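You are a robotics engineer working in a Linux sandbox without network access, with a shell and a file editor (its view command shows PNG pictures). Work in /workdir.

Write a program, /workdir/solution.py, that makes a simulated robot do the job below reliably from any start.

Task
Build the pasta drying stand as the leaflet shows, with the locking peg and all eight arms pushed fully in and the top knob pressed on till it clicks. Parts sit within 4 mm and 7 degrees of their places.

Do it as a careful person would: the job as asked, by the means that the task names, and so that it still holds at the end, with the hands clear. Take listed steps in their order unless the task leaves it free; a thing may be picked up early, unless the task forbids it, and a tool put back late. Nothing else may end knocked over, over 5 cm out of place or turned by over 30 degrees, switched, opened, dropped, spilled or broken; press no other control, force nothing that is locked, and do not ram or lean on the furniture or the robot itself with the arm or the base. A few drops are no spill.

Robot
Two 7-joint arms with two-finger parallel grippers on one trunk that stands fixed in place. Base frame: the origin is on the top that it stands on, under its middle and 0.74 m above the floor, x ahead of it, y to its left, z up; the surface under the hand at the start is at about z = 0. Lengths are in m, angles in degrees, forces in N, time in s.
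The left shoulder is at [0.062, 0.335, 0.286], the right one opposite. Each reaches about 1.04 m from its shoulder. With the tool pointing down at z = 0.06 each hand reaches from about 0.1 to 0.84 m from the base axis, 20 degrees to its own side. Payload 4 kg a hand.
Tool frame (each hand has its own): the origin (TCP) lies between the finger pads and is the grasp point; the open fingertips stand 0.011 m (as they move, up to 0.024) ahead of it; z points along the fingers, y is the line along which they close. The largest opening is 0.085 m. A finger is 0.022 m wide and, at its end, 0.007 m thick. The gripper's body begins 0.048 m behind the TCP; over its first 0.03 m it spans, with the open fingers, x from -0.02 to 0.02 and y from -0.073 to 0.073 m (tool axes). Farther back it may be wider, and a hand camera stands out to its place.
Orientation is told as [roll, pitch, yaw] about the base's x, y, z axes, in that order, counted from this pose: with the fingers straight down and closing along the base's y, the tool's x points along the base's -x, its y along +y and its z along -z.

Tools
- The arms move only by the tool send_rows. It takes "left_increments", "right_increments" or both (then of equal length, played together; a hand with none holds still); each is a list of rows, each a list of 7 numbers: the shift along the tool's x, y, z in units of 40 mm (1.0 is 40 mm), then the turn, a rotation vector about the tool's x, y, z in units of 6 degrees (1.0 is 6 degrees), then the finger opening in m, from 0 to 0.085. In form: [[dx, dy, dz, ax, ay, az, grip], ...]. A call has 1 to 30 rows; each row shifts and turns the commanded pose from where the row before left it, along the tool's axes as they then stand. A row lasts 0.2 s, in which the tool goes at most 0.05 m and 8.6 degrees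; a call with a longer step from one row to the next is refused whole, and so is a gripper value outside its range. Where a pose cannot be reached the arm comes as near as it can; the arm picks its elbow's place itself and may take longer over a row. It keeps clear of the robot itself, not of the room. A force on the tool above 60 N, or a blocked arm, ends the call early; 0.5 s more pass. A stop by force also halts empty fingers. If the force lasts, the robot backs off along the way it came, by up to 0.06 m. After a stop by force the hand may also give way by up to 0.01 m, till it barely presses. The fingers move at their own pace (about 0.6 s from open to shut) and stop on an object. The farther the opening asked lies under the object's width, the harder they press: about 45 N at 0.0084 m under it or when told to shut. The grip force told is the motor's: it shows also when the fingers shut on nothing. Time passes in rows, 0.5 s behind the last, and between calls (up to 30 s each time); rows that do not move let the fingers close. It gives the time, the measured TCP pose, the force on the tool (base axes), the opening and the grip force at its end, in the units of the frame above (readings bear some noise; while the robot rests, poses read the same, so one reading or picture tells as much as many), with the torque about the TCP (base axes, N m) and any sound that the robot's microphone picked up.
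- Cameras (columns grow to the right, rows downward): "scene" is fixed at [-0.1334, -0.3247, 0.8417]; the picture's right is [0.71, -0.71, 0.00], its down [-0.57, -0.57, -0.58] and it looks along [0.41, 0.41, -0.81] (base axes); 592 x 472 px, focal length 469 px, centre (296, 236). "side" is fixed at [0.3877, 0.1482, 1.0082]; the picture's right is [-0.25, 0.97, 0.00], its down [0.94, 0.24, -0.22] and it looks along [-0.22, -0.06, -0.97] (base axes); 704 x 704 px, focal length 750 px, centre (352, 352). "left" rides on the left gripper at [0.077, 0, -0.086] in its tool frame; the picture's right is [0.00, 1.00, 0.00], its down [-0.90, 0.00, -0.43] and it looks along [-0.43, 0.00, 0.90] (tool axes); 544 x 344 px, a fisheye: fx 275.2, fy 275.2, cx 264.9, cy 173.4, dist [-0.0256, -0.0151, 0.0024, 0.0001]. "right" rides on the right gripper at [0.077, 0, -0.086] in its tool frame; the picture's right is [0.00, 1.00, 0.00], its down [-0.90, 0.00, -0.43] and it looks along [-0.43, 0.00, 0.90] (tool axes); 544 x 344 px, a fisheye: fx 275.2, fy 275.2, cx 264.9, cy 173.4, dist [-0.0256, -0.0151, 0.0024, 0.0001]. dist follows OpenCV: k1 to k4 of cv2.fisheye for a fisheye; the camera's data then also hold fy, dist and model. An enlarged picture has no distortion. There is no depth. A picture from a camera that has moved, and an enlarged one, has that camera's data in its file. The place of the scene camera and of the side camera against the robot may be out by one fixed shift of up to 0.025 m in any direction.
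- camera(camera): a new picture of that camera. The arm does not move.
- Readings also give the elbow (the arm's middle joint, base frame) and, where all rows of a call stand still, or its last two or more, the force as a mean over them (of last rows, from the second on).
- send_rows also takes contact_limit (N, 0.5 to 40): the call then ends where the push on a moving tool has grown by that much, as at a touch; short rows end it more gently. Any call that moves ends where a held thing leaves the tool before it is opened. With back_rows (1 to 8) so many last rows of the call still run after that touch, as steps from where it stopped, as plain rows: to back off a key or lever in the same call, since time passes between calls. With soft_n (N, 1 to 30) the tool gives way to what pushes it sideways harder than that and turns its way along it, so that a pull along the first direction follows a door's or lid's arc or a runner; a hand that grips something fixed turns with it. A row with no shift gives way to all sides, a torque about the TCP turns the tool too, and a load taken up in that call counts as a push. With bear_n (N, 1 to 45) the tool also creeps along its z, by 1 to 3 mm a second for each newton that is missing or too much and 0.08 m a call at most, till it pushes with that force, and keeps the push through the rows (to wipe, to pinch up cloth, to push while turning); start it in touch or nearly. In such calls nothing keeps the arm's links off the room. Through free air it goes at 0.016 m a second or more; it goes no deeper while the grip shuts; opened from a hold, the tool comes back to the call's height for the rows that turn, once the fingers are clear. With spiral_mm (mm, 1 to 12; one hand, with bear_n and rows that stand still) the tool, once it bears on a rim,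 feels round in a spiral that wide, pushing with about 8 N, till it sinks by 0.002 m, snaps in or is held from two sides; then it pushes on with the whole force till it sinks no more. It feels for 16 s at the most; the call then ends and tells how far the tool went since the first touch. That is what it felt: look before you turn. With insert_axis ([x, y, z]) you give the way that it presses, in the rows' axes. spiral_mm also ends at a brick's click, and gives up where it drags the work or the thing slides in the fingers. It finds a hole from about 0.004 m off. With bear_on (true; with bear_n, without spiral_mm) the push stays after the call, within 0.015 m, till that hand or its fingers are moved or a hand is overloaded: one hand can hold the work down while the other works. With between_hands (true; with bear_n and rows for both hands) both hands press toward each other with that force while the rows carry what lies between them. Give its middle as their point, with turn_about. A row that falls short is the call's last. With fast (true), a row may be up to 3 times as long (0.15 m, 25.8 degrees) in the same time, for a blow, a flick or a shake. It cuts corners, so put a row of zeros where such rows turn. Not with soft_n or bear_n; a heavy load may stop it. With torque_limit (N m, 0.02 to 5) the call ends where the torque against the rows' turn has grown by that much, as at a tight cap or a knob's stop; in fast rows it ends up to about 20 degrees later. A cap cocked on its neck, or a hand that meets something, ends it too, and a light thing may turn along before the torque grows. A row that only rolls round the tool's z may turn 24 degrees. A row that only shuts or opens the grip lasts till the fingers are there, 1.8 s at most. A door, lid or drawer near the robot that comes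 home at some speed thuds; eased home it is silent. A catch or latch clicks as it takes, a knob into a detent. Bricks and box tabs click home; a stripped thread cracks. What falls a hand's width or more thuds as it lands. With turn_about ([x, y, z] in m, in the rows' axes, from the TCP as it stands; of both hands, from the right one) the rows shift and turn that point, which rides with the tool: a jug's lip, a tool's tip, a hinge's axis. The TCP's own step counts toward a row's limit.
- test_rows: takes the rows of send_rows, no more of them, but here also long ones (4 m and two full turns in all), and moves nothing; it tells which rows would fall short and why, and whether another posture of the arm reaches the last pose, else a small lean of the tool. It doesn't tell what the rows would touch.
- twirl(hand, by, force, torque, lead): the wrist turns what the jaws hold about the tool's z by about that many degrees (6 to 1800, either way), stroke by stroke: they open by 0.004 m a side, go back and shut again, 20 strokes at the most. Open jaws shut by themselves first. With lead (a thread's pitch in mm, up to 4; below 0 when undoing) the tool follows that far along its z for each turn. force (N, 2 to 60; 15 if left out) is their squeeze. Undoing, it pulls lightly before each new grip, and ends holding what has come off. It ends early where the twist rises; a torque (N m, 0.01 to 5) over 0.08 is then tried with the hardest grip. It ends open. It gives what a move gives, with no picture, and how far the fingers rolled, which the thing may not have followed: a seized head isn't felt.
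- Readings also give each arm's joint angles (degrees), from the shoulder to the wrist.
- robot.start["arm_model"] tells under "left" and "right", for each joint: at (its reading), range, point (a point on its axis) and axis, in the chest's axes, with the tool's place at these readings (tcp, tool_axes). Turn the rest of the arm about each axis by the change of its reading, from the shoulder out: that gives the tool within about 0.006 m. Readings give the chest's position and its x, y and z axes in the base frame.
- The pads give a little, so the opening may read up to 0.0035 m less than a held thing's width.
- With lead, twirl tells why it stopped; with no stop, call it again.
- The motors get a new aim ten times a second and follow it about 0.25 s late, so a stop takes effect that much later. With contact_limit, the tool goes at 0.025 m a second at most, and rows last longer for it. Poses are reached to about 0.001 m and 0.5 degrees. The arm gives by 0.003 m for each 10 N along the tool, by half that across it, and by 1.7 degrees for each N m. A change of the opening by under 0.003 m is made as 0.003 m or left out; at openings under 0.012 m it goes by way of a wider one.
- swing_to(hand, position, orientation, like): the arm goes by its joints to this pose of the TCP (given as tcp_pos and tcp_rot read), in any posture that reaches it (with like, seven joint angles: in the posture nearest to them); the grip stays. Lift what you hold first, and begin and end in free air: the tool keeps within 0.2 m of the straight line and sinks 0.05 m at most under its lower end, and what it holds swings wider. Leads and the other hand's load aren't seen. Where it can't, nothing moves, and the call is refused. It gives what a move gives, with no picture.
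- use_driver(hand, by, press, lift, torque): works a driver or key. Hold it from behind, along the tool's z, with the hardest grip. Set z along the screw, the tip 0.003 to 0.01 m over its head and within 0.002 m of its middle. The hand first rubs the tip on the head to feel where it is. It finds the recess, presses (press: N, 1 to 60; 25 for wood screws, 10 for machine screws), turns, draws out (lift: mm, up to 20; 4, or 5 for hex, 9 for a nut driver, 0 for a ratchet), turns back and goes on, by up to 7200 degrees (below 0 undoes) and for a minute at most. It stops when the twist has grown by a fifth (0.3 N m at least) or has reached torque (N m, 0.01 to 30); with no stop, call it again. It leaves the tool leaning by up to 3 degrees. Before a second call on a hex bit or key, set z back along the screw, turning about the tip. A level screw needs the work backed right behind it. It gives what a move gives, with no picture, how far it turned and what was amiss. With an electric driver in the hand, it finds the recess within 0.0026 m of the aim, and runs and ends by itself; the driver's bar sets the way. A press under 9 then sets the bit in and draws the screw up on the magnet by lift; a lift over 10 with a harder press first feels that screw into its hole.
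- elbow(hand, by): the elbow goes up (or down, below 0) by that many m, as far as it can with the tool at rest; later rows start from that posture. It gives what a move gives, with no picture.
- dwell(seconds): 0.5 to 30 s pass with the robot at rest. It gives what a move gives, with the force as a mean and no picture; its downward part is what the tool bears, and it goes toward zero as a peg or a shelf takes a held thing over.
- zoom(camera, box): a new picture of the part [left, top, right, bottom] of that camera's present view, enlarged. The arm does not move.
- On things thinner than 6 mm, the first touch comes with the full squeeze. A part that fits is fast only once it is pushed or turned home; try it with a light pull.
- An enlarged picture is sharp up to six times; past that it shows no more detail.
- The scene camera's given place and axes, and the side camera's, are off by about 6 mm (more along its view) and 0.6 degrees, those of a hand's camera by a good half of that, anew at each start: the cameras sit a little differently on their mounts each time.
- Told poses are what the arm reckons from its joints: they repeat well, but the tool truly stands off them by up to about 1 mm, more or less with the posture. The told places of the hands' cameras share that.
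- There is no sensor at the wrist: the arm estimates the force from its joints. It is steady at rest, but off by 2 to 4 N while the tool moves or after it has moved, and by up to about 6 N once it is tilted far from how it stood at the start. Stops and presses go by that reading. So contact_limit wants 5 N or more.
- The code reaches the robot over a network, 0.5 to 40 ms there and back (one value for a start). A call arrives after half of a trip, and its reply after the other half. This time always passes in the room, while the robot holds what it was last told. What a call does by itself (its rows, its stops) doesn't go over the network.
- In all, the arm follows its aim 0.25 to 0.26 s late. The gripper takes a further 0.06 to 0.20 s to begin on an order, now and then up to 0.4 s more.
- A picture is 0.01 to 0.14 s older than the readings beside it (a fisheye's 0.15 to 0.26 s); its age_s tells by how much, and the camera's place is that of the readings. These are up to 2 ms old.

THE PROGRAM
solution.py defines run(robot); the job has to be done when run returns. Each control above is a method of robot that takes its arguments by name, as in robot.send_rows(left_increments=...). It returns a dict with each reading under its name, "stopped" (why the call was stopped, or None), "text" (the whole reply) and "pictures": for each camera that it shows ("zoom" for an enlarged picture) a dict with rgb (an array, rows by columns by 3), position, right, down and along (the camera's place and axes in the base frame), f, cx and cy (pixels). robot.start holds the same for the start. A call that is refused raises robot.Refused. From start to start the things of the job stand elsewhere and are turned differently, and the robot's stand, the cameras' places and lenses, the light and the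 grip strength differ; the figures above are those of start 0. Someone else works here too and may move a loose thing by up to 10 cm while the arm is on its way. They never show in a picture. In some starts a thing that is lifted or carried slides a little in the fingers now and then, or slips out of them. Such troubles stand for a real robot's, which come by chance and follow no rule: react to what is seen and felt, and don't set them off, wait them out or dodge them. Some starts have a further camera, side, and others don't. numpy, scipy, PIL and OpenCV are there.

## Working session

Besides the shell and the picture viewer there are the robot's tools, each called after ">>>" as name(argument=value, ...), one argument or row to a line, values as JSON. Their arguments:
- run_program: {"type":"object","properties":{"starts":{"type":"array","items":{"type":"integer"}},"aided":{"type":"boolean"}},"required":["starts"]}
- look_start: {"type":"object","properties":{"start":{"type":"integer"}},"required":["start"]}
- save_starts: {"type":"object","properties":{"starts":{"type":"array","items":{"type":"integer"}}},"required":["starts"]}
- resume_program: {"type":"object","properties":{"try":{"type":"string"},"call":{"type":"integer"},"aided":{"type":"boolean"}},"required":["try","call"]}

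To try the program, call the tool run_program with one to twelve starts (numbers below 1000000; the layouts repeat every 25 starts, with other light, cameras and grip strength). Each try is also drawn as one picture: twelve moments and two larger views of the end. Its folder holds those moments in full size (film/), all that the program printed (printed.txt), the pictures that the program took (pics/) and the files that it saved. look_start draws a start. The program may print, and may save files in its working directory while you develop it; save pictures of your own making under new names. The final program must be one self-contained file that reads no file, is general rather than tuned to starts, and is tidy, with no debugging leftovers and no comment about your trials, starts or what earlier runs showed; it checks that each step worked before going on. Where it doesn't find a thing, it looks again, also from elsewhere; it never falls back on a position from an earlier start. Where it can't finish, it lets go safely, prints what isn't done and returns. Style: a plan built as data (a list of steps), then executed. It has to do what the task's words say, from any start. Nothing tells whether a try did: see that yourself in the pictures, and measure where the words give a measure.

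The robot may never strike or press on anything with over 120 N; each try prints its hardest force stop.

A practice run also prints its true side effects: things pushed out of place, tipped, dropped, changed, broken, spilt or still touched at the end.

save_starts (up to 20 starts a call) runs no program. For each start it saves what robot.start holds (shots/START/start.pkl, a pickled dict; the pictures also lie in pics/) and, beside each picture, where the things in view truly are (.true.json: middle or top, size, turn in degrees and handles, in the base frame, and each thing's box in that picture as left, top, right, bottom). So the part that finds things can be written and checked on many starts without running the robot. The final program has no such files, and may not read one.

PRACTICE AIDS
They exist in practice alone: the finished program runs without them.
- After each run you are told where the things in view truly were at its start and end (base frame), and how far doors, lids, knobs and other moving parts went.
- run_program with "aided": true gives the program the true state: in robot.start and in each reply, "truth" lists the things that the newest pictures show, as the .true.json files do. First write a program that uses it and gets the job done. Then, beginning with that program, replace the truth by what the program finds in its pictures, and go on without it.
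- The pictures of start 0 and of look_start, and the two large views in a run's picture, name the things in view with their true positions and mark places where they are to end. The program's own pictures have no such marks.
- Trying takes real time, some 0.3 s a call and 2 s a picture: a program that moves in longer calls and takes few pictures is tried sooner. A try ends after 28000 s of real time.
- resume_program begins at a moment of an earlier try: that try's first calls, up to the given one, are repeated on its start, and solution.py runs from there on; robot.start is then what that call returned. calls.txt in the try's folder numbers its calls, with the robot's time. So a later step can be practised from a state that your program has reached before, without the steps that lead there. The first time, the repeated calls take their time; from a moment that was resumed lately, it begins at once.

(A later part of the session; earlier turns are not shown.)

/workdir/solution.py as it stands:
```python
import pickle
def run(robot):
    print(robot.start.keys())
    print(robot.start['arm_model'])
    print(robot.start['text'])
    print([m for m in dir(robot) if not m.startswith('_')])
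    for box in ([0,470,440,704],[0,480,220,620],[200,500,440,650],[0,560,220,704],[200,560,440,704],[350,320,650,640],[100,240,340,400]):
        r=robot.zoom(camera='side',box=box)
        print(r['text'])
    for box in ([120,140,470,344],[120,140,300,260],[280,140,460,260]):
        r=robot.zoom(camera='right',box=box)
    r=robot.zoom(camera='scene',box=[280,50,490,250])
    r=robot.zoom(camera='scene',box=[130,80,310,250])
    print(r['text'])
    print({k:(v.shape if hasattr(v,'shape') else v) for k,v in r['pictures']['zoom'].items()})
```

View /workdir/runs/002_start0/pics/001_zoom.png

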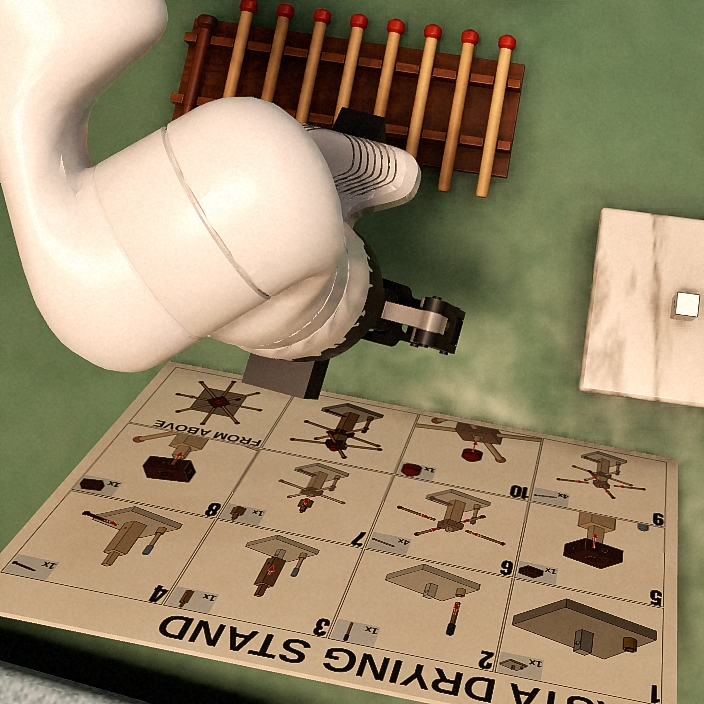

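View /workdir/runs/002_start0/pics/006_zoom.png

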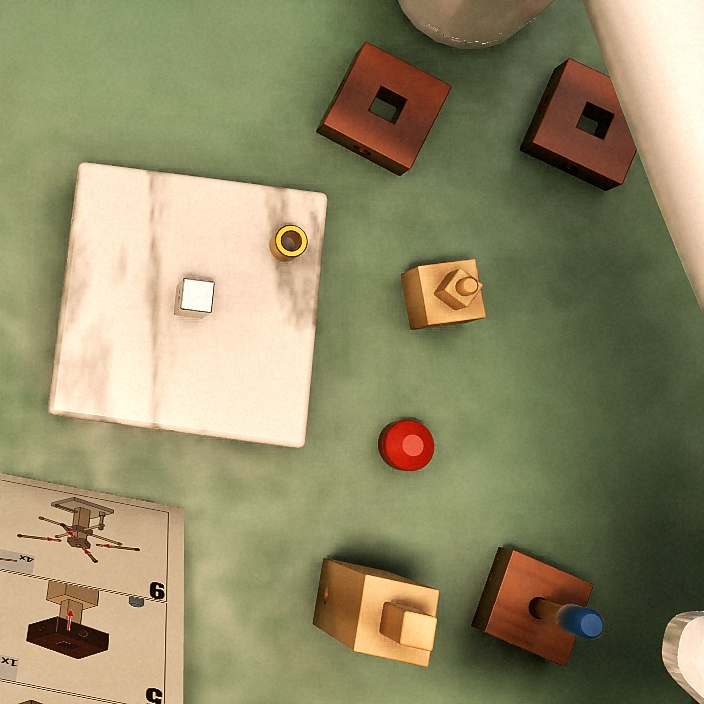

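View /workdir/runs/002_start0/pics/012_zoom.png

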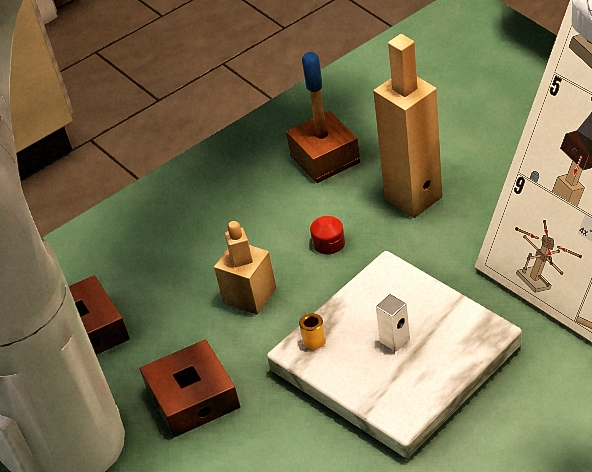

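View /workdir/runs/002_start0/film.png

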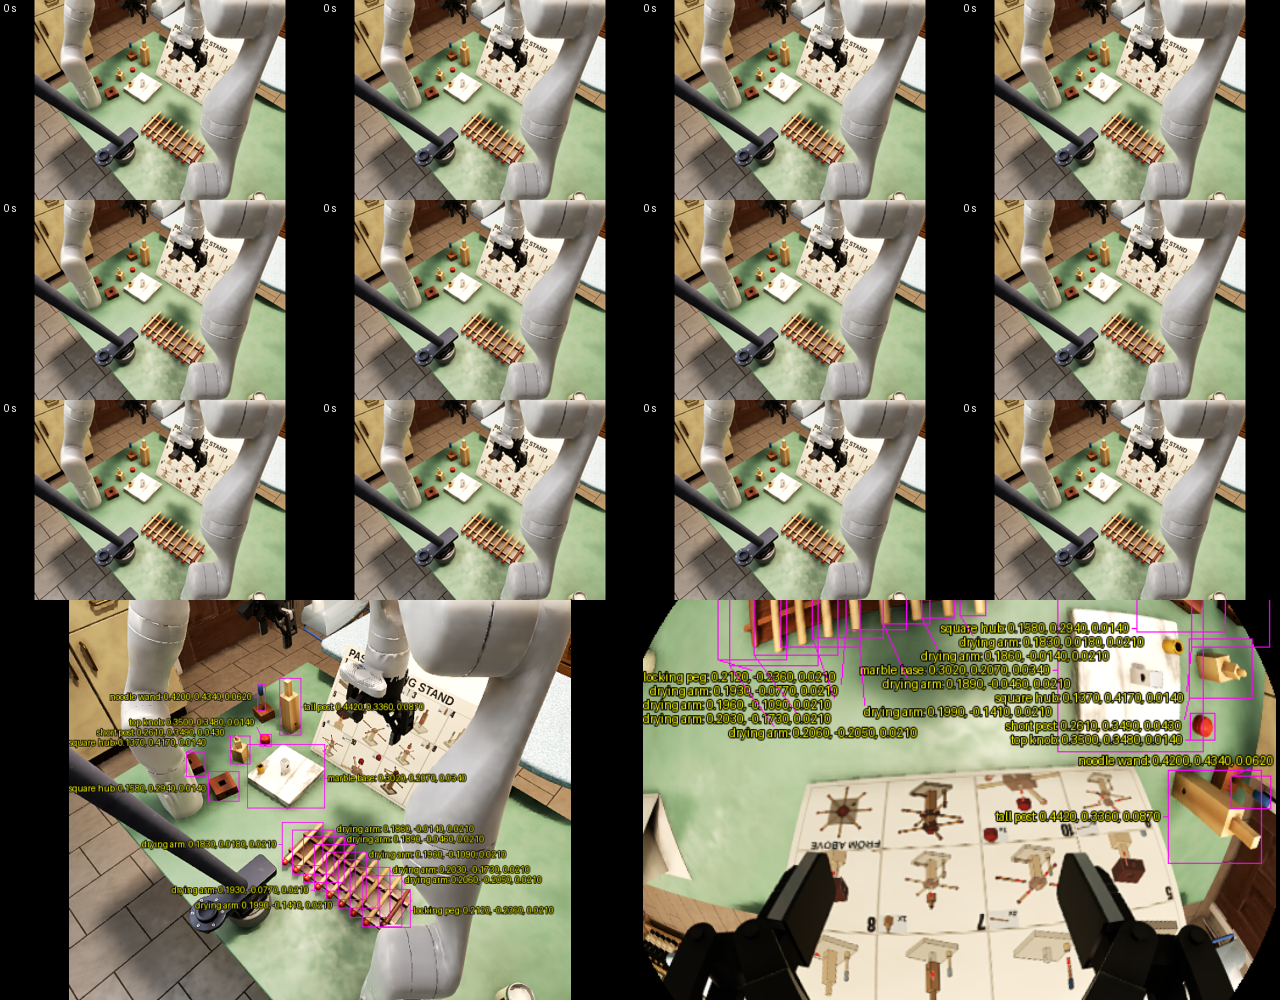

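```bash
cd /workdir; cat > /tmp/m.py <<'E'
import pickle,json,glob,numpy as np,cv2,sys
def sheet(files,out,cols,size=None):
    ims=[cv2.imread(f) if isinstance(f,str) else f for f in files]
    if size: ims=[cv2.resize(i,size,interpolation=cv2.INTER_AREA) for i in ims]
    h=max(i.shape[0] for i in ims);w=max(i.shape[1] for i in ims)
    rows=(len(ims)+cols-1)//cols
    S=np.zeros((rows*h,cols*w,3),np.uint8)
    for k,i in enumerate(ims): S[k//cols*h:k//cols*h+i.shape[0],k%cols*w:k%cols*w+i.shape[1]]=i
    cv2.imwrite(out,S)
if __name__=='__main__':
    sheet([f'shots/{s}/pics/000_scene.png' for s in range(1,7)],'/tmp/a.png',3)
    sheet([f'shots/{s}/pics/000_scene.png' for s in range(7,13)],'/tmp/b.png',3)
    for s in range(13):
        d=pickle.load(open(f'shots/{s}/start.pkl','rb'))
        print(s,d['left_tcp_pos'],d['left_tcp_rot'],d['right_tcp_pos'],d['right_tcp_rot'],d['chest position'],d['left_joint angles'],d['right_joint angles'])
        print('  ',{k:(np.round(v['position'],2).tolist(),round(v['f']),v['rgb'].shape[:2]) for k,v in d['pictures'].items()})
        th={}
        for f in glob.glob(f'shots/{s}/pics/*.true.json'):
            for t in json.load(open(f))['things']: th[(t['name'],tuple(t['centre']))]=t
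        arms=[k for k in th if k[0]=='drying arm']
        for k in sorted(th):
            if k[0]=='drying arm' and k not in (min(arms,key=lambda a:a[1][1]),max(arms,key=lambda a:a[1][1])): continue
            print('     ',k,th[k]['size'],th[k]['yaw'])
E
python3 /tmp/m.py
```

```text
0 [0.474, 0.4108, 0.252] [0.0, 0.0, -0.1] [0.376, -0.0068, 0.2757] [0.0, 0.0, 0.0] [0.0001, -0.0002, 0.2858] [27.2, 24.2, 55.2, 96.2, -20.9, 70.7, -147.2] [44.8, 21.2, -1.0, 86.1, 0.4, 72.7, 134.2]
   {'scene': ([-0.13, -0.32, 0.84], 469, (472, 592)), 'right': ([0.3, -0.01, 0.36], 275, (344, 544)), 'left': ([0.4, 0.41, 0.34], 275, (344, 544)), 'side': ([0.39, 0.15, 1.01], 750, (704, 704))}
      ('drying arm', (0.183, 0.018, 0.021)) [0.141, 0.015, 0.015] -174.0
      ('drying arm', (0.206, -0.205, 0.021)) [0.141, 0.015, 0.015] -174.0
      ('locking peg', (0.212, -0.236, 0.021)) [0.104, 0.017, 0.017] -174.0
      ('marble base', (0.302, 0.207, 0.034)) [0.15, 0.15, 0.068] -83.0
      ('noodle wand', (0.42, 0.434, 0.062)) [0.015, 0.015, 0.112] -99.0
      ('short post', (0.261, 0.349, 0.043)) [0.034, 0.034, 0.086] -68.0
      ('square hub', (0.137, 0.417, 0.014)) [0.058, 0.058, 0.028] -102.0
      ('square hub', (0.158, 0.294, 0.014)) [0.058, 0.058, 0.028] -104.0
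      ('tall post', (0.442, 0.336, 0.087)) [0.038, 0.038, 0.173] -87.0
      ('top knob', (0.35, 0.348, 0.014)) [0.029, 0.029, 0.028] -73.0
1 [0.4379, 0.1404, 0.2593] [0.0, 0.0, 0.0] [0.4986, -0.2166, 0.2999] [0.0, -0.1, -0.1] [0.0002, -0.0002, 0.286] [-1.3, 22.9, -39.5, 92.7, 15.3, 69.9, 138.7] [-21.7, 32.2, -61.5, 81.2, 28.2, 82.9, 140.6]
   {'scene': ([0.35, 0.59, 0.79], 498, (472, 592)), 'right': ([0.42, -0.22, 0.39], 275, (344, 544)), 'left': ([0.36, 0.14, 0.35], 275, (344, 544)), 'side': ([-0.28, 0.76, 0.96], 967, (704, 704))}
      ('drying arm', (0.198, -0.111, 0.021)) [0.141, 0.015, 0.015] -152.0
      ('drying arm', (0.303, -0.309, 0.021)) [0.141, 0.015, 0.015] -152.0
      ('locking peg', (0.32, -0.336, 0.021)) [0.104, 0.017, 0.017] -152.0
      ('marble base', (0.355, 0.104, 0.034)) [0.15, 0.15, 0.068] -86.0
      ('noodle wand', (0.394, 0.36, 0.062)) [0.015, 0.015, 0.112] -96.0
      ('short post', (0.33, 0.343, 0.043)) [0.034, 0.034, 0.086] -105.0
      ('square hub', (0.223, 0.235, 0.014)) [0.058, 0.058, 0.028] -85.0
      ('square hub', (0.247, 0.333, 0.014)) [0.058, 0.058, 0.028] -118.0
      ('tall post', (0.441, 0.228, 0.087)) [0.038, 0.038, 0.173] -63.0
      ('top knob', (0.318, 0.259, 0.014)) [0.029, 0.029, 0.028] -80.0
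2 [0.4529, 0.0762, 0.3544] [0.0, 0.1, -0.1] [0.5241, -0.4548, 0.2521] [0.0, 0.0, -0.1] [-0.0001, -0.0001, 0.2858] [22.3, 22.5, -16.5, 70.6, 6.2, 87.8, 142.2] [16.6, 32.1, 52.6, 84.5, -25.7, 76.2, -142.1]
   {'scene': ([0.59, 0.62, 0.77], 565, (472, 592)), 'right': ([0.45, -0.46, 0.33], 275, (344, 544)), 'left': ([0.38, 0.08, 0.44], 275, (344, 544)), 'side': ([-0.59, -1.19, 1.22], 967, (704, 704))}
      ('drying arm', (0.199, -0.158, 0.021)) [0.141, 0.015, 0.015] -178.0
      ('drying arm', (0.207, -0.382, 0.021)) [0.141, 0.015, 0.015] -178.0
      ('locking peg', (0.211, -0.414, 0.021)) [0.104, 0.017, 0.017] -178.0
      ('marble base', (0.259, 0.078, 0.034)) [0.15, 0.15, 0.068] -60.0
      ('noodle wand', (0.223, 0.38, 0.062)) [0.015, 0.015, 0.112] -113.0
      ('short post', (0.307, 0.333, 0.043)) [0.034, 0.034, 0.086] -119.0
      ('square hub', (0.057, 0.136, 0.014)) [0.058, 0.058, 0.028] -79.0
      ('square hub', (0.158, 0.24, 0.014)) [0.058, 0.058, 0.028] -94.0
      ('tall post', (0.345, 0.241, 0.087)) [0.038, 0.038, 0.173] -72.0
      ('top knob', (0.244, 0.247, 0.014)) [0.029, 0.029, 0.028] -87.0
3 [0.4436, 0.1206, 0.3066] [0.0, 0.0, 0.0] [0.4587, -0.2915, 0.2575] [0.0, 0.0, -0.2] [-0.0, -0.0001, 0.2857] [3.3, 22.1, -37.0, 83.8, 13.4, 78.6, 139.1] [-43.1, 41.0, -84.8, 96.3, 41.3, 81.8, 132.7]
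   {'scene': ([1.0, 0.45, 0.91], 648, (472, 592)), 'right': ([0.38, -0.29, 0.34], 275, (344, 544)), 'left': ([0.37, 0.12, 0.39], 275, (344, 544)), 'side': ([0.01, 0.07, 1.02], 611, (704, 704))}
      ('drying arm', (0.192, -0.118, 0.021)) [0.141, 0.015, 0.015] -175.0
      ('drying arm', (0.211, -0.341, 0.021)) [0.141, 0.015, 0.015] -175.0
      ('locking peg', (0.216, -0.373, 0.021)) [0.104, 0.017, 0.017] -175.0
      ('marble base', (0.278, 0.102, 0.034)) [0.15, 0.15, 0.068] -81.0
      ('noodle wand', (0.349, 0.36, 0.062)) [0.015, 0.015, 0.112] -84.0
      ('short post', (0.248, 0.353, 0.043)) [0.034, 0.034, 0.086] -124.0
      ('square hub', (0.104, 0.165, 0.014)) [0.058, 0.058, 0.028] -86.0
      ('square hub', (0.191, 0.249, 0.014)) [0.058, 0.058, 0.028] -112.0
      ('tall post', (0.424, 0.235, 0.087)) [0.038, 0.038, 0.173] -112.0
      ('top knob', (0.292, 0.255, 0.014)) [0.029, 0.029, 0.028] -62.0
4 [0.5374, 0.0796, 0.309] [0.0, 0.0, -0.1] [0.423, -0.3405, 0.301] [-0.1, -0.1, 0.2] [0.0001, 0.0002, 0.2858] [13.9, 35.1, -27.8, 61.0, 15.6, 87.3, 142.0] [-56.7, 39.2, -95.8, 96.9, 39.1, 88.3, 138.1]
   {'scene': ([0.52, 0.49, 0.83], 597, (472, 592)), 'right': ([0.35, -0.34, 0.39], 275, (344, 544)), 'left': ([0.46, 0.08, 0.39], 275, (344, 544)), 'side': ([-0.01, 0.04, 1.03], 599, (704, 704))}
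      ('drying arm', (0.207, -0.407, 0.021)) [0.141, 0.015, 0.015] 152.0
      ('drying arm', (0.313, -0.21, 0.021)) [0.141, 0.015, 0.015] 152.0
      ('locking peg', (0.194, -0.436, 0.021)) [0.104, 0.017, 0.017] 152.0
      ('marble base', (0.281, 0.08, 0.034)) [0.15, 0.15, 0.068] -70.0
      ('noodle wand', (0.395, 0.319, 0.062)) [0.015, 0.015, 0.112] -99.0
      ('short post', (0.276, 0.359, 0.043)) [0.034, 0.034, 0.086] -55.0
      ('square hub', (0.069, 0.213, 0.014)) [0.058, 0.058, 0.028] -80.0
      ('square hub', (0.172, 0.231, 0.014)) [0.058, 0.058, 0.028] -84.0
      ('tall post', (0.33, 0.25, 0.087)) [0.038, 0.038, 0.173] -69.0
      ('top knob', (0.259, 0.263, 0.014)) [0.029, 0.029, 0.028] -84.0
5 [0.4293, 0.1655, 0.3456] [0.1, -0.1, -0.2] [0.423, -0.1794, 0.3425] [0.0, -0.1, 0.0] [-0.0001, -0.0001, 0.2856] [4.1, 14.5, -26.2, 84.1, 6.5, 82.8, 149.8] [-16.5, 18.0, -53.4, 86.0, 14.5, 83.2, 142.8]
   {'scene': ([0.85, 0.32, 1.14], 648, (472, 592)), 'right': ([0.35, -0.18, 0.43], 275, (344, 544)), 'left': ([0.35, 0.17, 0.43], 275, (344, 544)), 'side': ([0.06, -0.0, 1.03], 685, (704, 704))}
      ('drying arm', (0.282, -0.144, 0.021)) [0.141, 0.015, 0.015] -166.0
      ('drying arm', (0.336, -0.362, 0.021)) [0.141, 0.015, 0.015] -166.0
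      ('locking peg', (0.347, -0.392, 0.021)) [0.104, 0.017, 0.017] -166.0
      ('marble base', (0.354, 0.091, 0.034)) [0.15, 0.15, 0.068] -78.0
      ('noodle wand', (0.44, 0.31, 0.062)) [0.015, 0.015, 0.112] -97.0
      ('short post', (0.232, 0.246, 0.043)) [0.034, 0.034, 0.086] -119.0
      ('square hub', (0.158, 0.221, 0.014)) [0.058, 0.058, 0.028] -93.0
      ('square hub', (0.173, 0.325, 0.014)) [0.058, 0.058, 0.028] -68.0
      ('tall post', (0.422, 0.228, 0.087)) [0.038, 0.038, 0.173] -77.0
      ('top knob', (0.343, 0.258, 0.014)) [0.029, 0.029, 0.028] -94.0
6 [0.4613, 0.3773, 0.248] [-0.1, 0.0, 0.0] [0.3761, -0.0176, 0.2716] [0.0, 0.0, 0.0] [0.0, 0.0001, 0.2859] [34.9, 22.6, 58.4, 99.9, -20.6, 69.1, -150.9] [43.0, 20.4, -2.2, 88.1, 0.8, 71.5, 134.7]
   {'scene': ([0.8, -0.15, 0.75], 511, (472, 592)), 'right': ([0.3, -0.02, 0.36], 275, (344, 544)), 'left': ([0.38, 0.38, 0.33], 275, (344, 544)), 'side': ([-0.28, -0.06, 1.31], 967, (704, 704))}
      ('drying arm', (0.15, -0.002, 0.021)) [0.141, 0.015, 0.015] -157.0
      ('drying arm', (0.237, -0.209, 0.021)) [0.141, 0.015, 0.015] -157.0
      ('locking peg', (0.251, -0.237, 0.021)) [0.104, 0.017, 0.017] -157.0
      ('marble base', (0.254, 0.168, 0.034)) [0.15, 0.15, 0.068] -89.0
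      ('noodle wand', (0.442, 0.242, 0.062)) [0.015, 0.015, 0.112] -67.0
      ('short post', (0.359, 0.283, 0.043)) [0.034, 0.034, 0.086] -116.0
      ('square hub', (0.158, 0.296, 0.014)) [0.058, 0.058, 0.028] -86.0
      ('square hub', (0.253, 0.44, 0.014)) [0.058, 0.058, 0.028] -97.0
      ('tall post', (0.386, 0.157, 0.087)) [0.038, 0.038, 0.173] -74.0
      ('top knob', (0.286, 0.316, 0.014)) [0.029, 0.029, 0.028] -64.0
7 [0.4283, 0.1674, 0.276] [0.0, 0.0, 0.0] [0.4289, -0.1655, 0.2896] [0.0, 0.0, 0.0] [-0.0001, -0.0, 0.2858] [0.3, 17.5, -31.0, 94.4, 9.4, 70.7, 146.8] [-8.9, 19.8, -45.0, 92.0, 14.4, 74.2, 141.6]
   {'scene': ([0.69, 0.61, 1.14], 648, (472, 592)), 'right': ([0.35, -0.17, 0.38], 275, (344, 544)), 'left': ([0.35, 0.17, 0.36], 275, (344, 544)), 'side': ([0.01, -0.1, 1.04], 686, (704, 704))}
      ('drying arm', (0.28, -0.136, 0.021)) [0.141, 0.015, 0.015] -178.0
      ('drying arm', (0.286, -0.36, 0.021)) [0.141, 0.015, 0.015] -178.0
      ('locking peg', (0.289, -0.392, 0.021)) [0.104, 0.017, 0.017] -178.0
      ('marble base', (0.333, 0.126, 0.034)) [0.15, 0.15, 0.068] -122.0
      ('noodle wand', (0.468, 0.279, 0.062)) [0.015, 0.015, 0.112] -108.0
      ('short post', (0.333, 0.409, 0.043)) [0.034, 0.034, 0.086] -96.0
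      ('square hub', (0.163, 0.207, 0.014)) [0.058, 0.058, 0.028] -68.0
      ('square hub', (0.234, 0.329, 0.014)) [0.058, 0.058, 0.028] -97.0
      ('tall post', (0.39, 0.291, 0.087)) [0.038, 0.038, 0.173] -104.0
      ('top knob', (0.303, 0.325, 0.014)) [0.029, 0.029, 0.028] -94.0
8 [0.4267, 0.1704, 0.3161] [-0.1, -0.1, 0.0] [0.498, -0.2964, 0.3142] [0.0, -0.1, 0.0] [0.0, 0.0, 0.2858] [-10.3, 18.1, -45.7, 89.1, 13.1, 78.3, 143.4] [-37.9, 37.4, -77.8, 81.7, 36.5, 89.2, 142.5]
   {'scene': ([0.9, 0.04, 0.71], 510, (472, 592)), 'right': ([0.42, -0.3, 0.4], 275, (344, 544)), 'left': ([0.34, 0.17, 0.4], 275, (344, 544)), 'side': ([0.03, 0.08, 1.02], 593, (704, 704))}
      ('drying arm', (0.186, -0.139, 0.021)) [0.141, 0.015, 0.015] -166.0
      ('drying arm', (0.239, -0.356, 0.021)) [0.141, 0.015, 0.015] -166.0
      ('locking peg', (0.249, -0.387, 0.021)) [0.104, 0.017, 0.017] -166.0
      ('marble base', (0.313, 0.088, 0.034)) [0.15, 0.15, 0.068] -66.0
      ('noodle wand', (0.487, 0.292, 0.062)) [0.015, 0.015, 0.112] -82.0
      ('short post', (0.343, 0.343, 0.043)) [0.034, 0.034, 0.086] -88.0
      ('square hub', (0.198, 0.244, 0.014)) [0.058, 0.058, 0.028] -125.0
      ('square hub', (0.222, 0.371, 0.014)) [0.058, 0.058, 0.028] -97.0
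      ('tall post', (0.391, 0.251, 0.087)) [0.038, 0.038, 0.173] -69.0
      ('top knob', (0.294, 0.233, 0.014)) [0.029, 0.029, 0.028] -103.0
9 [0.5382, 0.0746, 0.3135] [0.0, 0.0, 0.0] [0.4547, -0.2976, 0.302] [0.0, 0.1, 0.0] [0.0001, -0.0001, 0.2857] [15.8, 35.1, -25.2, 59.5, 14.2, 88.1, 142.7] [-45.0, 37.2, -86.3, 91.2, 37.1, 86.9, 137.3]
   {'scene': ([-0.55, 0.58, 1.47], 648, (472, 592)), 'right': ([0.38, -0.3, 0.39], 275, (344, 544)), 'left': ([0.46, 0.07, 0.4], 275, (344, 544)), 'side': ([-0.0, -0.16, 1.02], 631, (704, 704))}
      ('drying arm', (0.224, -0.185, 0.021)) [0.141, 0.015, 0.015] -154.0
      ('drying arm', (0.324, -0.386, 0.021)) [0.141, 0.015, 0.015] -154.0
      ('locking peg', (0.341, -0.413, 0.021)) [0.104, 0.017, 0.017] -154.0
      ('marble base', (0.275, 0.093, 0.034)) [0.15, 0.15, 0.068] -88.0
      ('noodle wand', (0.441, 0.324, 0.062)) [0.015, 0.015, 0.112] -106.0
      ('short post', (0.374, 0.352, 0.043)) [0.034, 0.034, 0.086] -112.0
      ('square hub', (0.189, 0.222, 0.014)) [0.058, 0.058, 0.028] -83.0
      ('square hub', (0.24, 0.363, 0.014)) [0.058, 0.058, 0.028] -66.0
      ('tall post', (0.399, 0.244, 0.087)) [0.038, 0.038, 0.173] -86.0
      ('top knob', (0.391, 0.189, 0.014)) [0.029, 0.029, 0.028] -60.0
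10 [0.4296, 0.1643, 0.315] [0.0, 0.0, -0.1] [0.466, -0.2792, 0.2849] [0.2, 0.0, -0.1] [-0.0001, -0.0, 0.2858] [-10.1, 19.3, -47.2, 88.3, 14.3, 78.7, 141.8] [-40.6, 39.6, -84.7, 91.3, 39.4, 85.5, 133.8]
   {'scene': ([-0.55, 0.82, 1.32], 648, (472, 592)), 'right': ([0.39, -0.28, 0.37], 275, (344, 544)), 'left': ([0.35, 0.16, 0.4], 275, (344, 544)), 'side': ([-0.08, -0.05, 0.98], 700, (704, 704))}
      ('drying arm', (0.18, -0.123, 0.021)) [0.141, 0.015, 0.015] -166.0
      ('drying arm', (0.234, -0.341, 0.021)) [0.141, 0.015, 0.015] -166.0
      ('locking peg', (0.244, -0.371, 0.021)) [0.104, 0.017, 0.017] -166.0
      ('marble base', (0.323, 0.104, 0.034)) [0.15, 0.15, 0.068] -83.0
      ('noodle wand', (0.473, 0.211, 0.062)) [0.015, 0.015, 0.112] -93.0
      ('short post', (0.364, 0.35, 0.043)) [0.034, 0.034, 0.086] -59.0
      ('square hub', (0.143, 0.146, 0.014)) [0.058, 0.058, 0.028] -75.0
      ('square hub', (0.238, 0.362, 0.014)) [0.058, 0.058, 0.028] -99.0
      ('tall post', (0.526, 0.112, 0.087)) [0.038, 0.038, 0.173] -106.0
      ('top knob', (0.344, 0.252, 0.014)) [0.029, 0.029, 0.028] -77.0
11 [0.4418, 0.1268, 0.255] [0.0, 0.0, -0.1] [0.4676, -0.2761, 0.2898] [0.0, 0.0, 0.1] [0.0, 0.0002, 0.2856] [4.1, 23.3, -34.1, 91.5, 13.7, 69.4, 139.2] [-39.7, 38.6, -83.5, 90.2, 38.4, 85.8, 134.8]
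   {'scene': ([-0.49, -0.8, 0.86], 648, (472, 592)), 'right': ([0.39, -0.28, 0.38], 275, (344, 544)), 'left': ([0.36, 0.13, 0.34], 275, (344, 544)), 'side': ([-0.02, 0.15, 1.01], 620, (704, 704))}
      ('drying arm', (0.321, -0.211, 0.021)) [0.141, 0.015, 0.015] -163.0
      ('drying arm', (0.385, -0.425, 0.021)) [0.141, 0.015, 0.015] -163.0
      ('locking peg', (0.397, -0.455, 0.021)) [0.104, 0.017, 0.017] -163.0
      ('marble base', (0.317, 0.082, 0.034)) [0.15, 0.15, 0.068] -92.0
      ('noodle wand', (0.496, 0.268, 0.062)) [0.015, 0.015, 0.112] -110.0
      ('short post', (0.405, 0.252, 0.043)) [0.034, 0.034, 0.086] -75.0
      ('square hub', (0.181, 0.326, 0.014)) [0.058, 0.058, 0.028] -76.0
      ('square hub', (0.183, 0.245, 0.014)) [0.058, 0.058, 0.028] -91.0
      ('tall post', (0.491, 0.174, 0.087)) [0.038, 0.038, 0.173] -54.0
      ('top knob', (0.254, 0.217, 0.014)) [0.029, 0.029, 0.028] -74.0
12 [0.4401, 0.1339, 0.2529] [0.0, -0.1, 0.0] [0.4295, -0.1644, 0.3014] [0.0, -0.1, 0.1] [0.0001, -0.0, 0.2858] [1.0, 23.4, -37.3, 92.7, 14.9, 68.9, 138.6] [-8.9, 19.4, -45.3, 90.3, 14.2, 76.2, 141.9]
   {'scene': ([0.22, -0.71, 0.63], 504, (472, 592)), 'right': ([0.35, -0.16, 0.39], 275, (344, 544)), 'left': ([0.36, 0.13, 0.34], 275, (344, 544)), 'side': ([0.04, 0.09, 1.01], 678, (704, 704))}
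      ('drying arm', (0.192, -0.113, 0.021)) [0.141, 0.015, 0.015] -156.0
      ('drying arm', (0.283, -0.318, 0.021)) [0.141, 0.015, 0.015] -156.0
      ('locking peg', (0.298, -0.346, 0.021)) [0.104, 0.017, 0.017] -156.0
      ('marble base', (0.296, 0.09, 0.034)) [0.15, 0.15, 0.068] -87.0
      ('noodle wand', (0.393, 0.283, 0.062)) [0.015, 0.015, 0.112] -116.0
      ('short post', (0.281, 0.362, 0.043)) [0.034, 0.034, 0.086] -113.0
      ('square hub', (0.155, 0.196, 0.014)) [0.058, 0.058, 0.028] -97.0
      ('square hub', (0.198, 0.305, 0.014)) [0.058, 0.058, 0.028] -118.0
      ('tall post', (0.399, 0.212, 0.087)) [0.038, 0.038, 0.173] -104.0
      ('top knob', (0.305, 0.248, 0.014)) [0.029, 0.029, 0.028] -76.0
```

View /tmp/a.png

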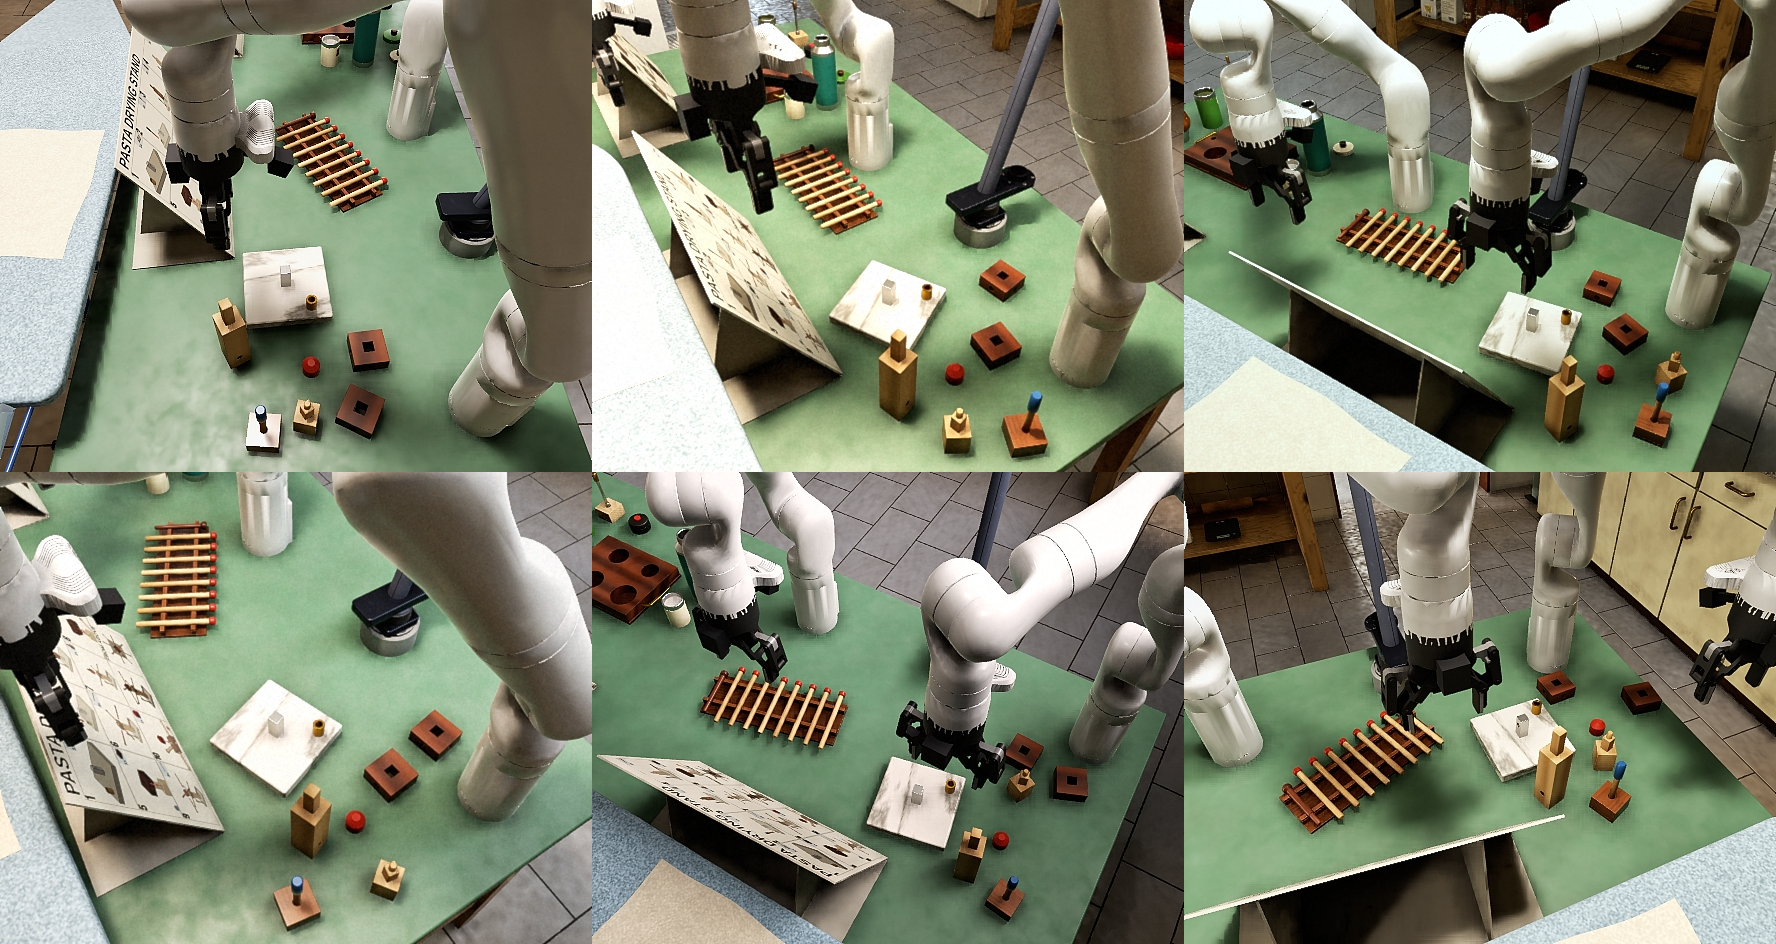

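View /tmp/b.png

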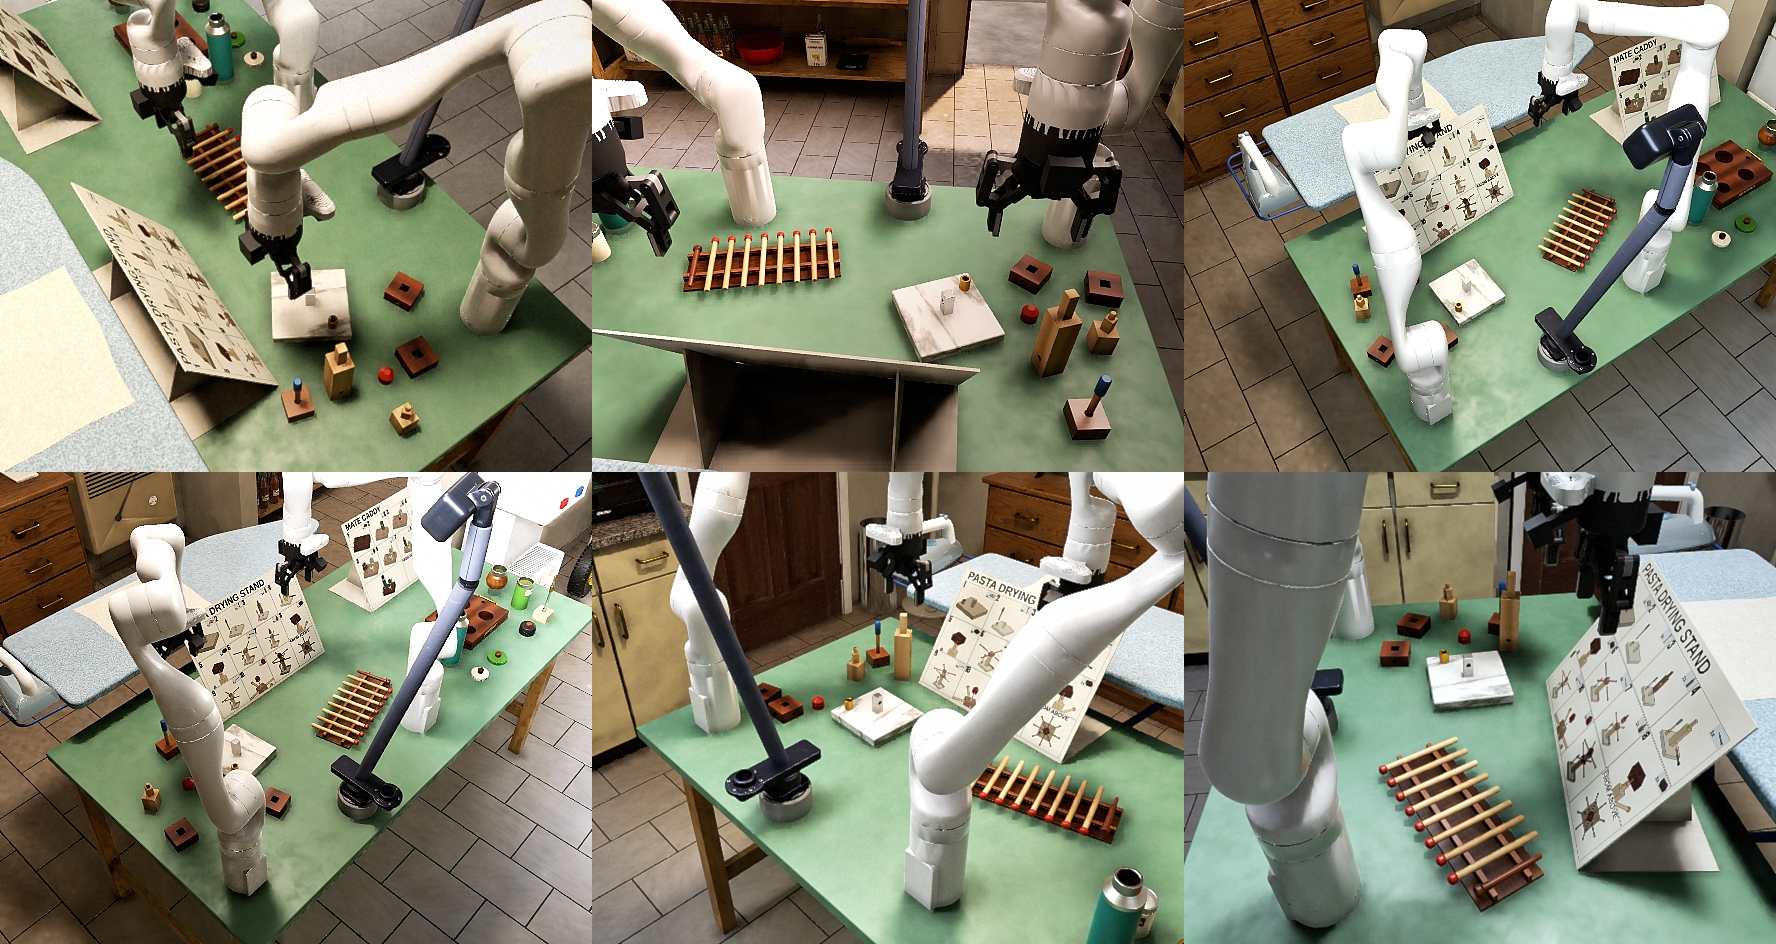

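```bash
cd /workdir; mkdir -p dev; cat > dev/mini.py <<'E'
import numpy as np, cv2
from scipy.spatial.transform import Rotation as Rot
R0=np.diag([-1.,1,-1])
def rpy2R(r): return Rot.from_euler('xyz',r,degrees=True).as_matrix()@R0
class B:
    def __init__(s,robot):
        s.r=robot; s.last=robot.start
        s.p={h:np.array(robot.start[h+'_tcp_pos']) for h in('left','right')}
        s.R={h:rpy2R(robot.start[h+'_tcp_rot']) for h in('left','right')}
        s.g={'left':.085,'right':.085}
    def move(s,h,p,R=None,g=None,step=0.04,**kw):
        p=np.array(p,float); R=s.R[h] if R is None else (rpy2R(R) if np.ndim(R)==1 else R)
        if g is not None: s.g[h]=g
        rv=Rot.from_matrix(s.R[h].T@R).as_rotvec()
        n=max(1,int(np.ceil(max(np.linalg.norm(p-s.p[h])/step,np.degrees(np.linalg.norm(rv))/8))))
        rows=[];Rc=s.R[h];d=(p-s.p[h])/n
        for i in range(n):
            rows.append([*(Rc.T@d/.04),*(np.degrees(rv)/n/6),s.g[h]]);Rc=Rc@Rot.from_rotvec(rv/n).as_matrix()
        rows=[[float(v) for v in r] for r in rows]
        for i in range(0,n,30):
            s.last=s.r.send_rows(**{h+'_increments':rows[i:i+30]},**kw)
        s.p[h]=p;s.R[h]=R
        return s.last
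E
cat dev/mini.py > solution.py; cat >> solution.py <<'E'
def run(robot):
    b=B(robot)
    r=b.move('right',[0.36,-0.42,0.33])
    print(r['text'], r['pictures'].keys())
    r=robot.camera(camera='scene')
    print(r['text'])
    # panels
    H=cv2.getPerspectiveTransform(np.float32([[0,0],[4,0],[4,3],[0,3]]),np.float32([[322,72],[492,135],[440,258],[291,172]]))
    for j in range(3):
        for i in range(4):
            c=cv2.perspectiveTransform(np.float32([[[i+.5,j+.5]]]),H)[0,0]
            robot.zoom(camera='scene',box=[int(c[0]-40),int(c[1]-32),int(c[0]+40),int(c[1]+32)])
E
```

```text
(no output)
```

>>> run_program(
  starts=[0],
  aided=true,
)

```text
start 0: the program ran to its end; ended at 6 s after 14 calls; force stops 0; side effects: none; picture: runs/003_start0/film.png
truly, at the start (base frame, m): marble base middle [0.302, 0.207, 0.034], turned -83.0 degrees; tall post middle [0.442, 0.336, 0.087], turned -87.0 degrees; locking peg middle [0.212, -0.236, 0.021], turned -174.0 degrees; square hub middle [0.158, 0.294, 0.014], turned -104.0 degrees; drying arm middle [0.183, 0.018, 0.021], turned -174.0 degrees; drying arm middle [0.186, -0.014, 0.021], turned -174.0 degrees; drying arm middle [0.189, -0.046, 0.021], turned -174.0 degrees; drying arm middle [0.193, -0.077, 0.021], turned -174.0 degrees; square hub middle [0.137, 0.417, 0.014], turned -102.0 degrees; drying arm middle [0.196, -0.109, 0.021], turned -174.0 degrees; drying arm middle [0.199, -0.141, 0.021], turned -174.0 degrees; drying arm middle [0.203, -0.173, 0.021], turned -174.0 degrees; drying arm middle [0.206, -0.205, 0.021], turned -174.0 degrees; short post middle [0.261, 0.349, 0.043], turned -68.0 degrees; noodle wand middle [0.42, 0.434, 0.062], turned -99.0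 degrees; top knob middle [0.35, 0.348, 0.014], turned -73.0 degrees
truly, at the end (base frame, m): marble base middle [0.302, 0.207, 0.034], turned -83.0 degrees; tall post middle [0.442, 0.336, 0.087], turned -87.0 degrees; locking peg middle [0.212, -0.236, 0.021], turned -174.0 degrees; square hub middle [0.158, 0.294, 0.014], turned -104.0 degrees; drying arm middle [0.183, 0.018, 0.021], turned -174.0 degrees; drying arm middle [0.186, -0.014, 0.021], turned -174.0 degrees; drying arm middle [0.189, -0.046, 0.021], turned -174.0 degrees; drying arm middle [0.193, -0.077, 0.021], turned -174.0 degrees; square hub middle [0.137, 0.417, 0.014], turned -102.0 degrees; drying arm middle [0.196, -0.109, 0.021], turned -174.0 degrees; drying arm middle [0.199, -0.141, 0.021], turned -174.0 degrees; drying arm middle [0.203, -0.173, 0.021], turned -174.0 degrees; drying arm middle [0.206, -0.205, 0.021], turned -174.0 degrees; short post middle [0.261, 0.349, 0.043], turned -68.0 degrees; noodle wand middle [0.42, 0.434, 0.062], turned -99.0 degrees; top knob middle [0.35, 0.348, 0.014], turned -73.0 degrees
time_s: 5.7
left_tcp_pos: [0.4739, 0.4107, 0.252]
left_tcp_rot: [0.0, 0.0, -0.1]
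left_wrist_force: [-0.2, -0.2, -0.2]
left_ft_torque: [0.05, -0.03, 0.01]
left_opening: 0.0851
left_finger_force: 0.1
left_joint angles: [27.2, 24.2, 55.2, 96.2, -20.9, 70.7, -147.2]
left_elbow: [0.221, 0.2562, 0.668]
right_tcp_pos: [0.3592, -0.4209, 0.3292]
right_tcp_rot: [0.1, 0.0, -0.1]
right_wrist_force: [0.1, -0.1, 0.7]
right_ft_torque: [-0.11, -0.02, -0.13]
right_opening: 0.0851
right_finger_force: 0.0
right_joint angles: [84.0, -22.8, 77.0, 103.2, 22.2, 82.7, 168.9]
right_elbow: [0.054, -0.4882, 0.6759]
right joints allow a turn about the tool's z of: [360.0, -50.0]
chest position: [0.0001, -0.0002, 0.2858]
chest axes: [[1.0, 0.0, 0.0], [0.0, 1.0, 0.0], [0.0, 0.0, 1.0]] dict_keys([])
taken
```

```bash
cd /workdir; ls runs/003_start0/pics; python3 -c "
import sys;sys.path.insert(0,'/tmp')
from m import *
f=sorted(glob.glob('runs/003_start0/pics/*zoom.png'))
sheet(f[:6],'/tmp/a.png',3);sheet(f[6:],'/tmp/b.png',3)"; cp /tmp/m.py dev/m.py
```

```text
000_left.json
000_left.png
000_right.json
000_right.png
000_scene.json
000_scene.png
000_side.json
000_side.png
003_scene.json
003_scene.png
004_zoom.json
004_zoom.png
005_zoom.json
005_zoom.png
006_zoom.json
006_zoom.png
007_zoom.json
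007_zoom.png
008_zoom.json
008_zoom.png
009_zoom.json
009_zoom.png
010_zoom.json
010_zoom.png
011_zoom.json
011_zoom.png
012_zoom.json
012_zoom.png
013_zoom.json
013_zoom.png
014_zoom.json
014_zoom.png
015_zoom.json
015_zoom.png
```

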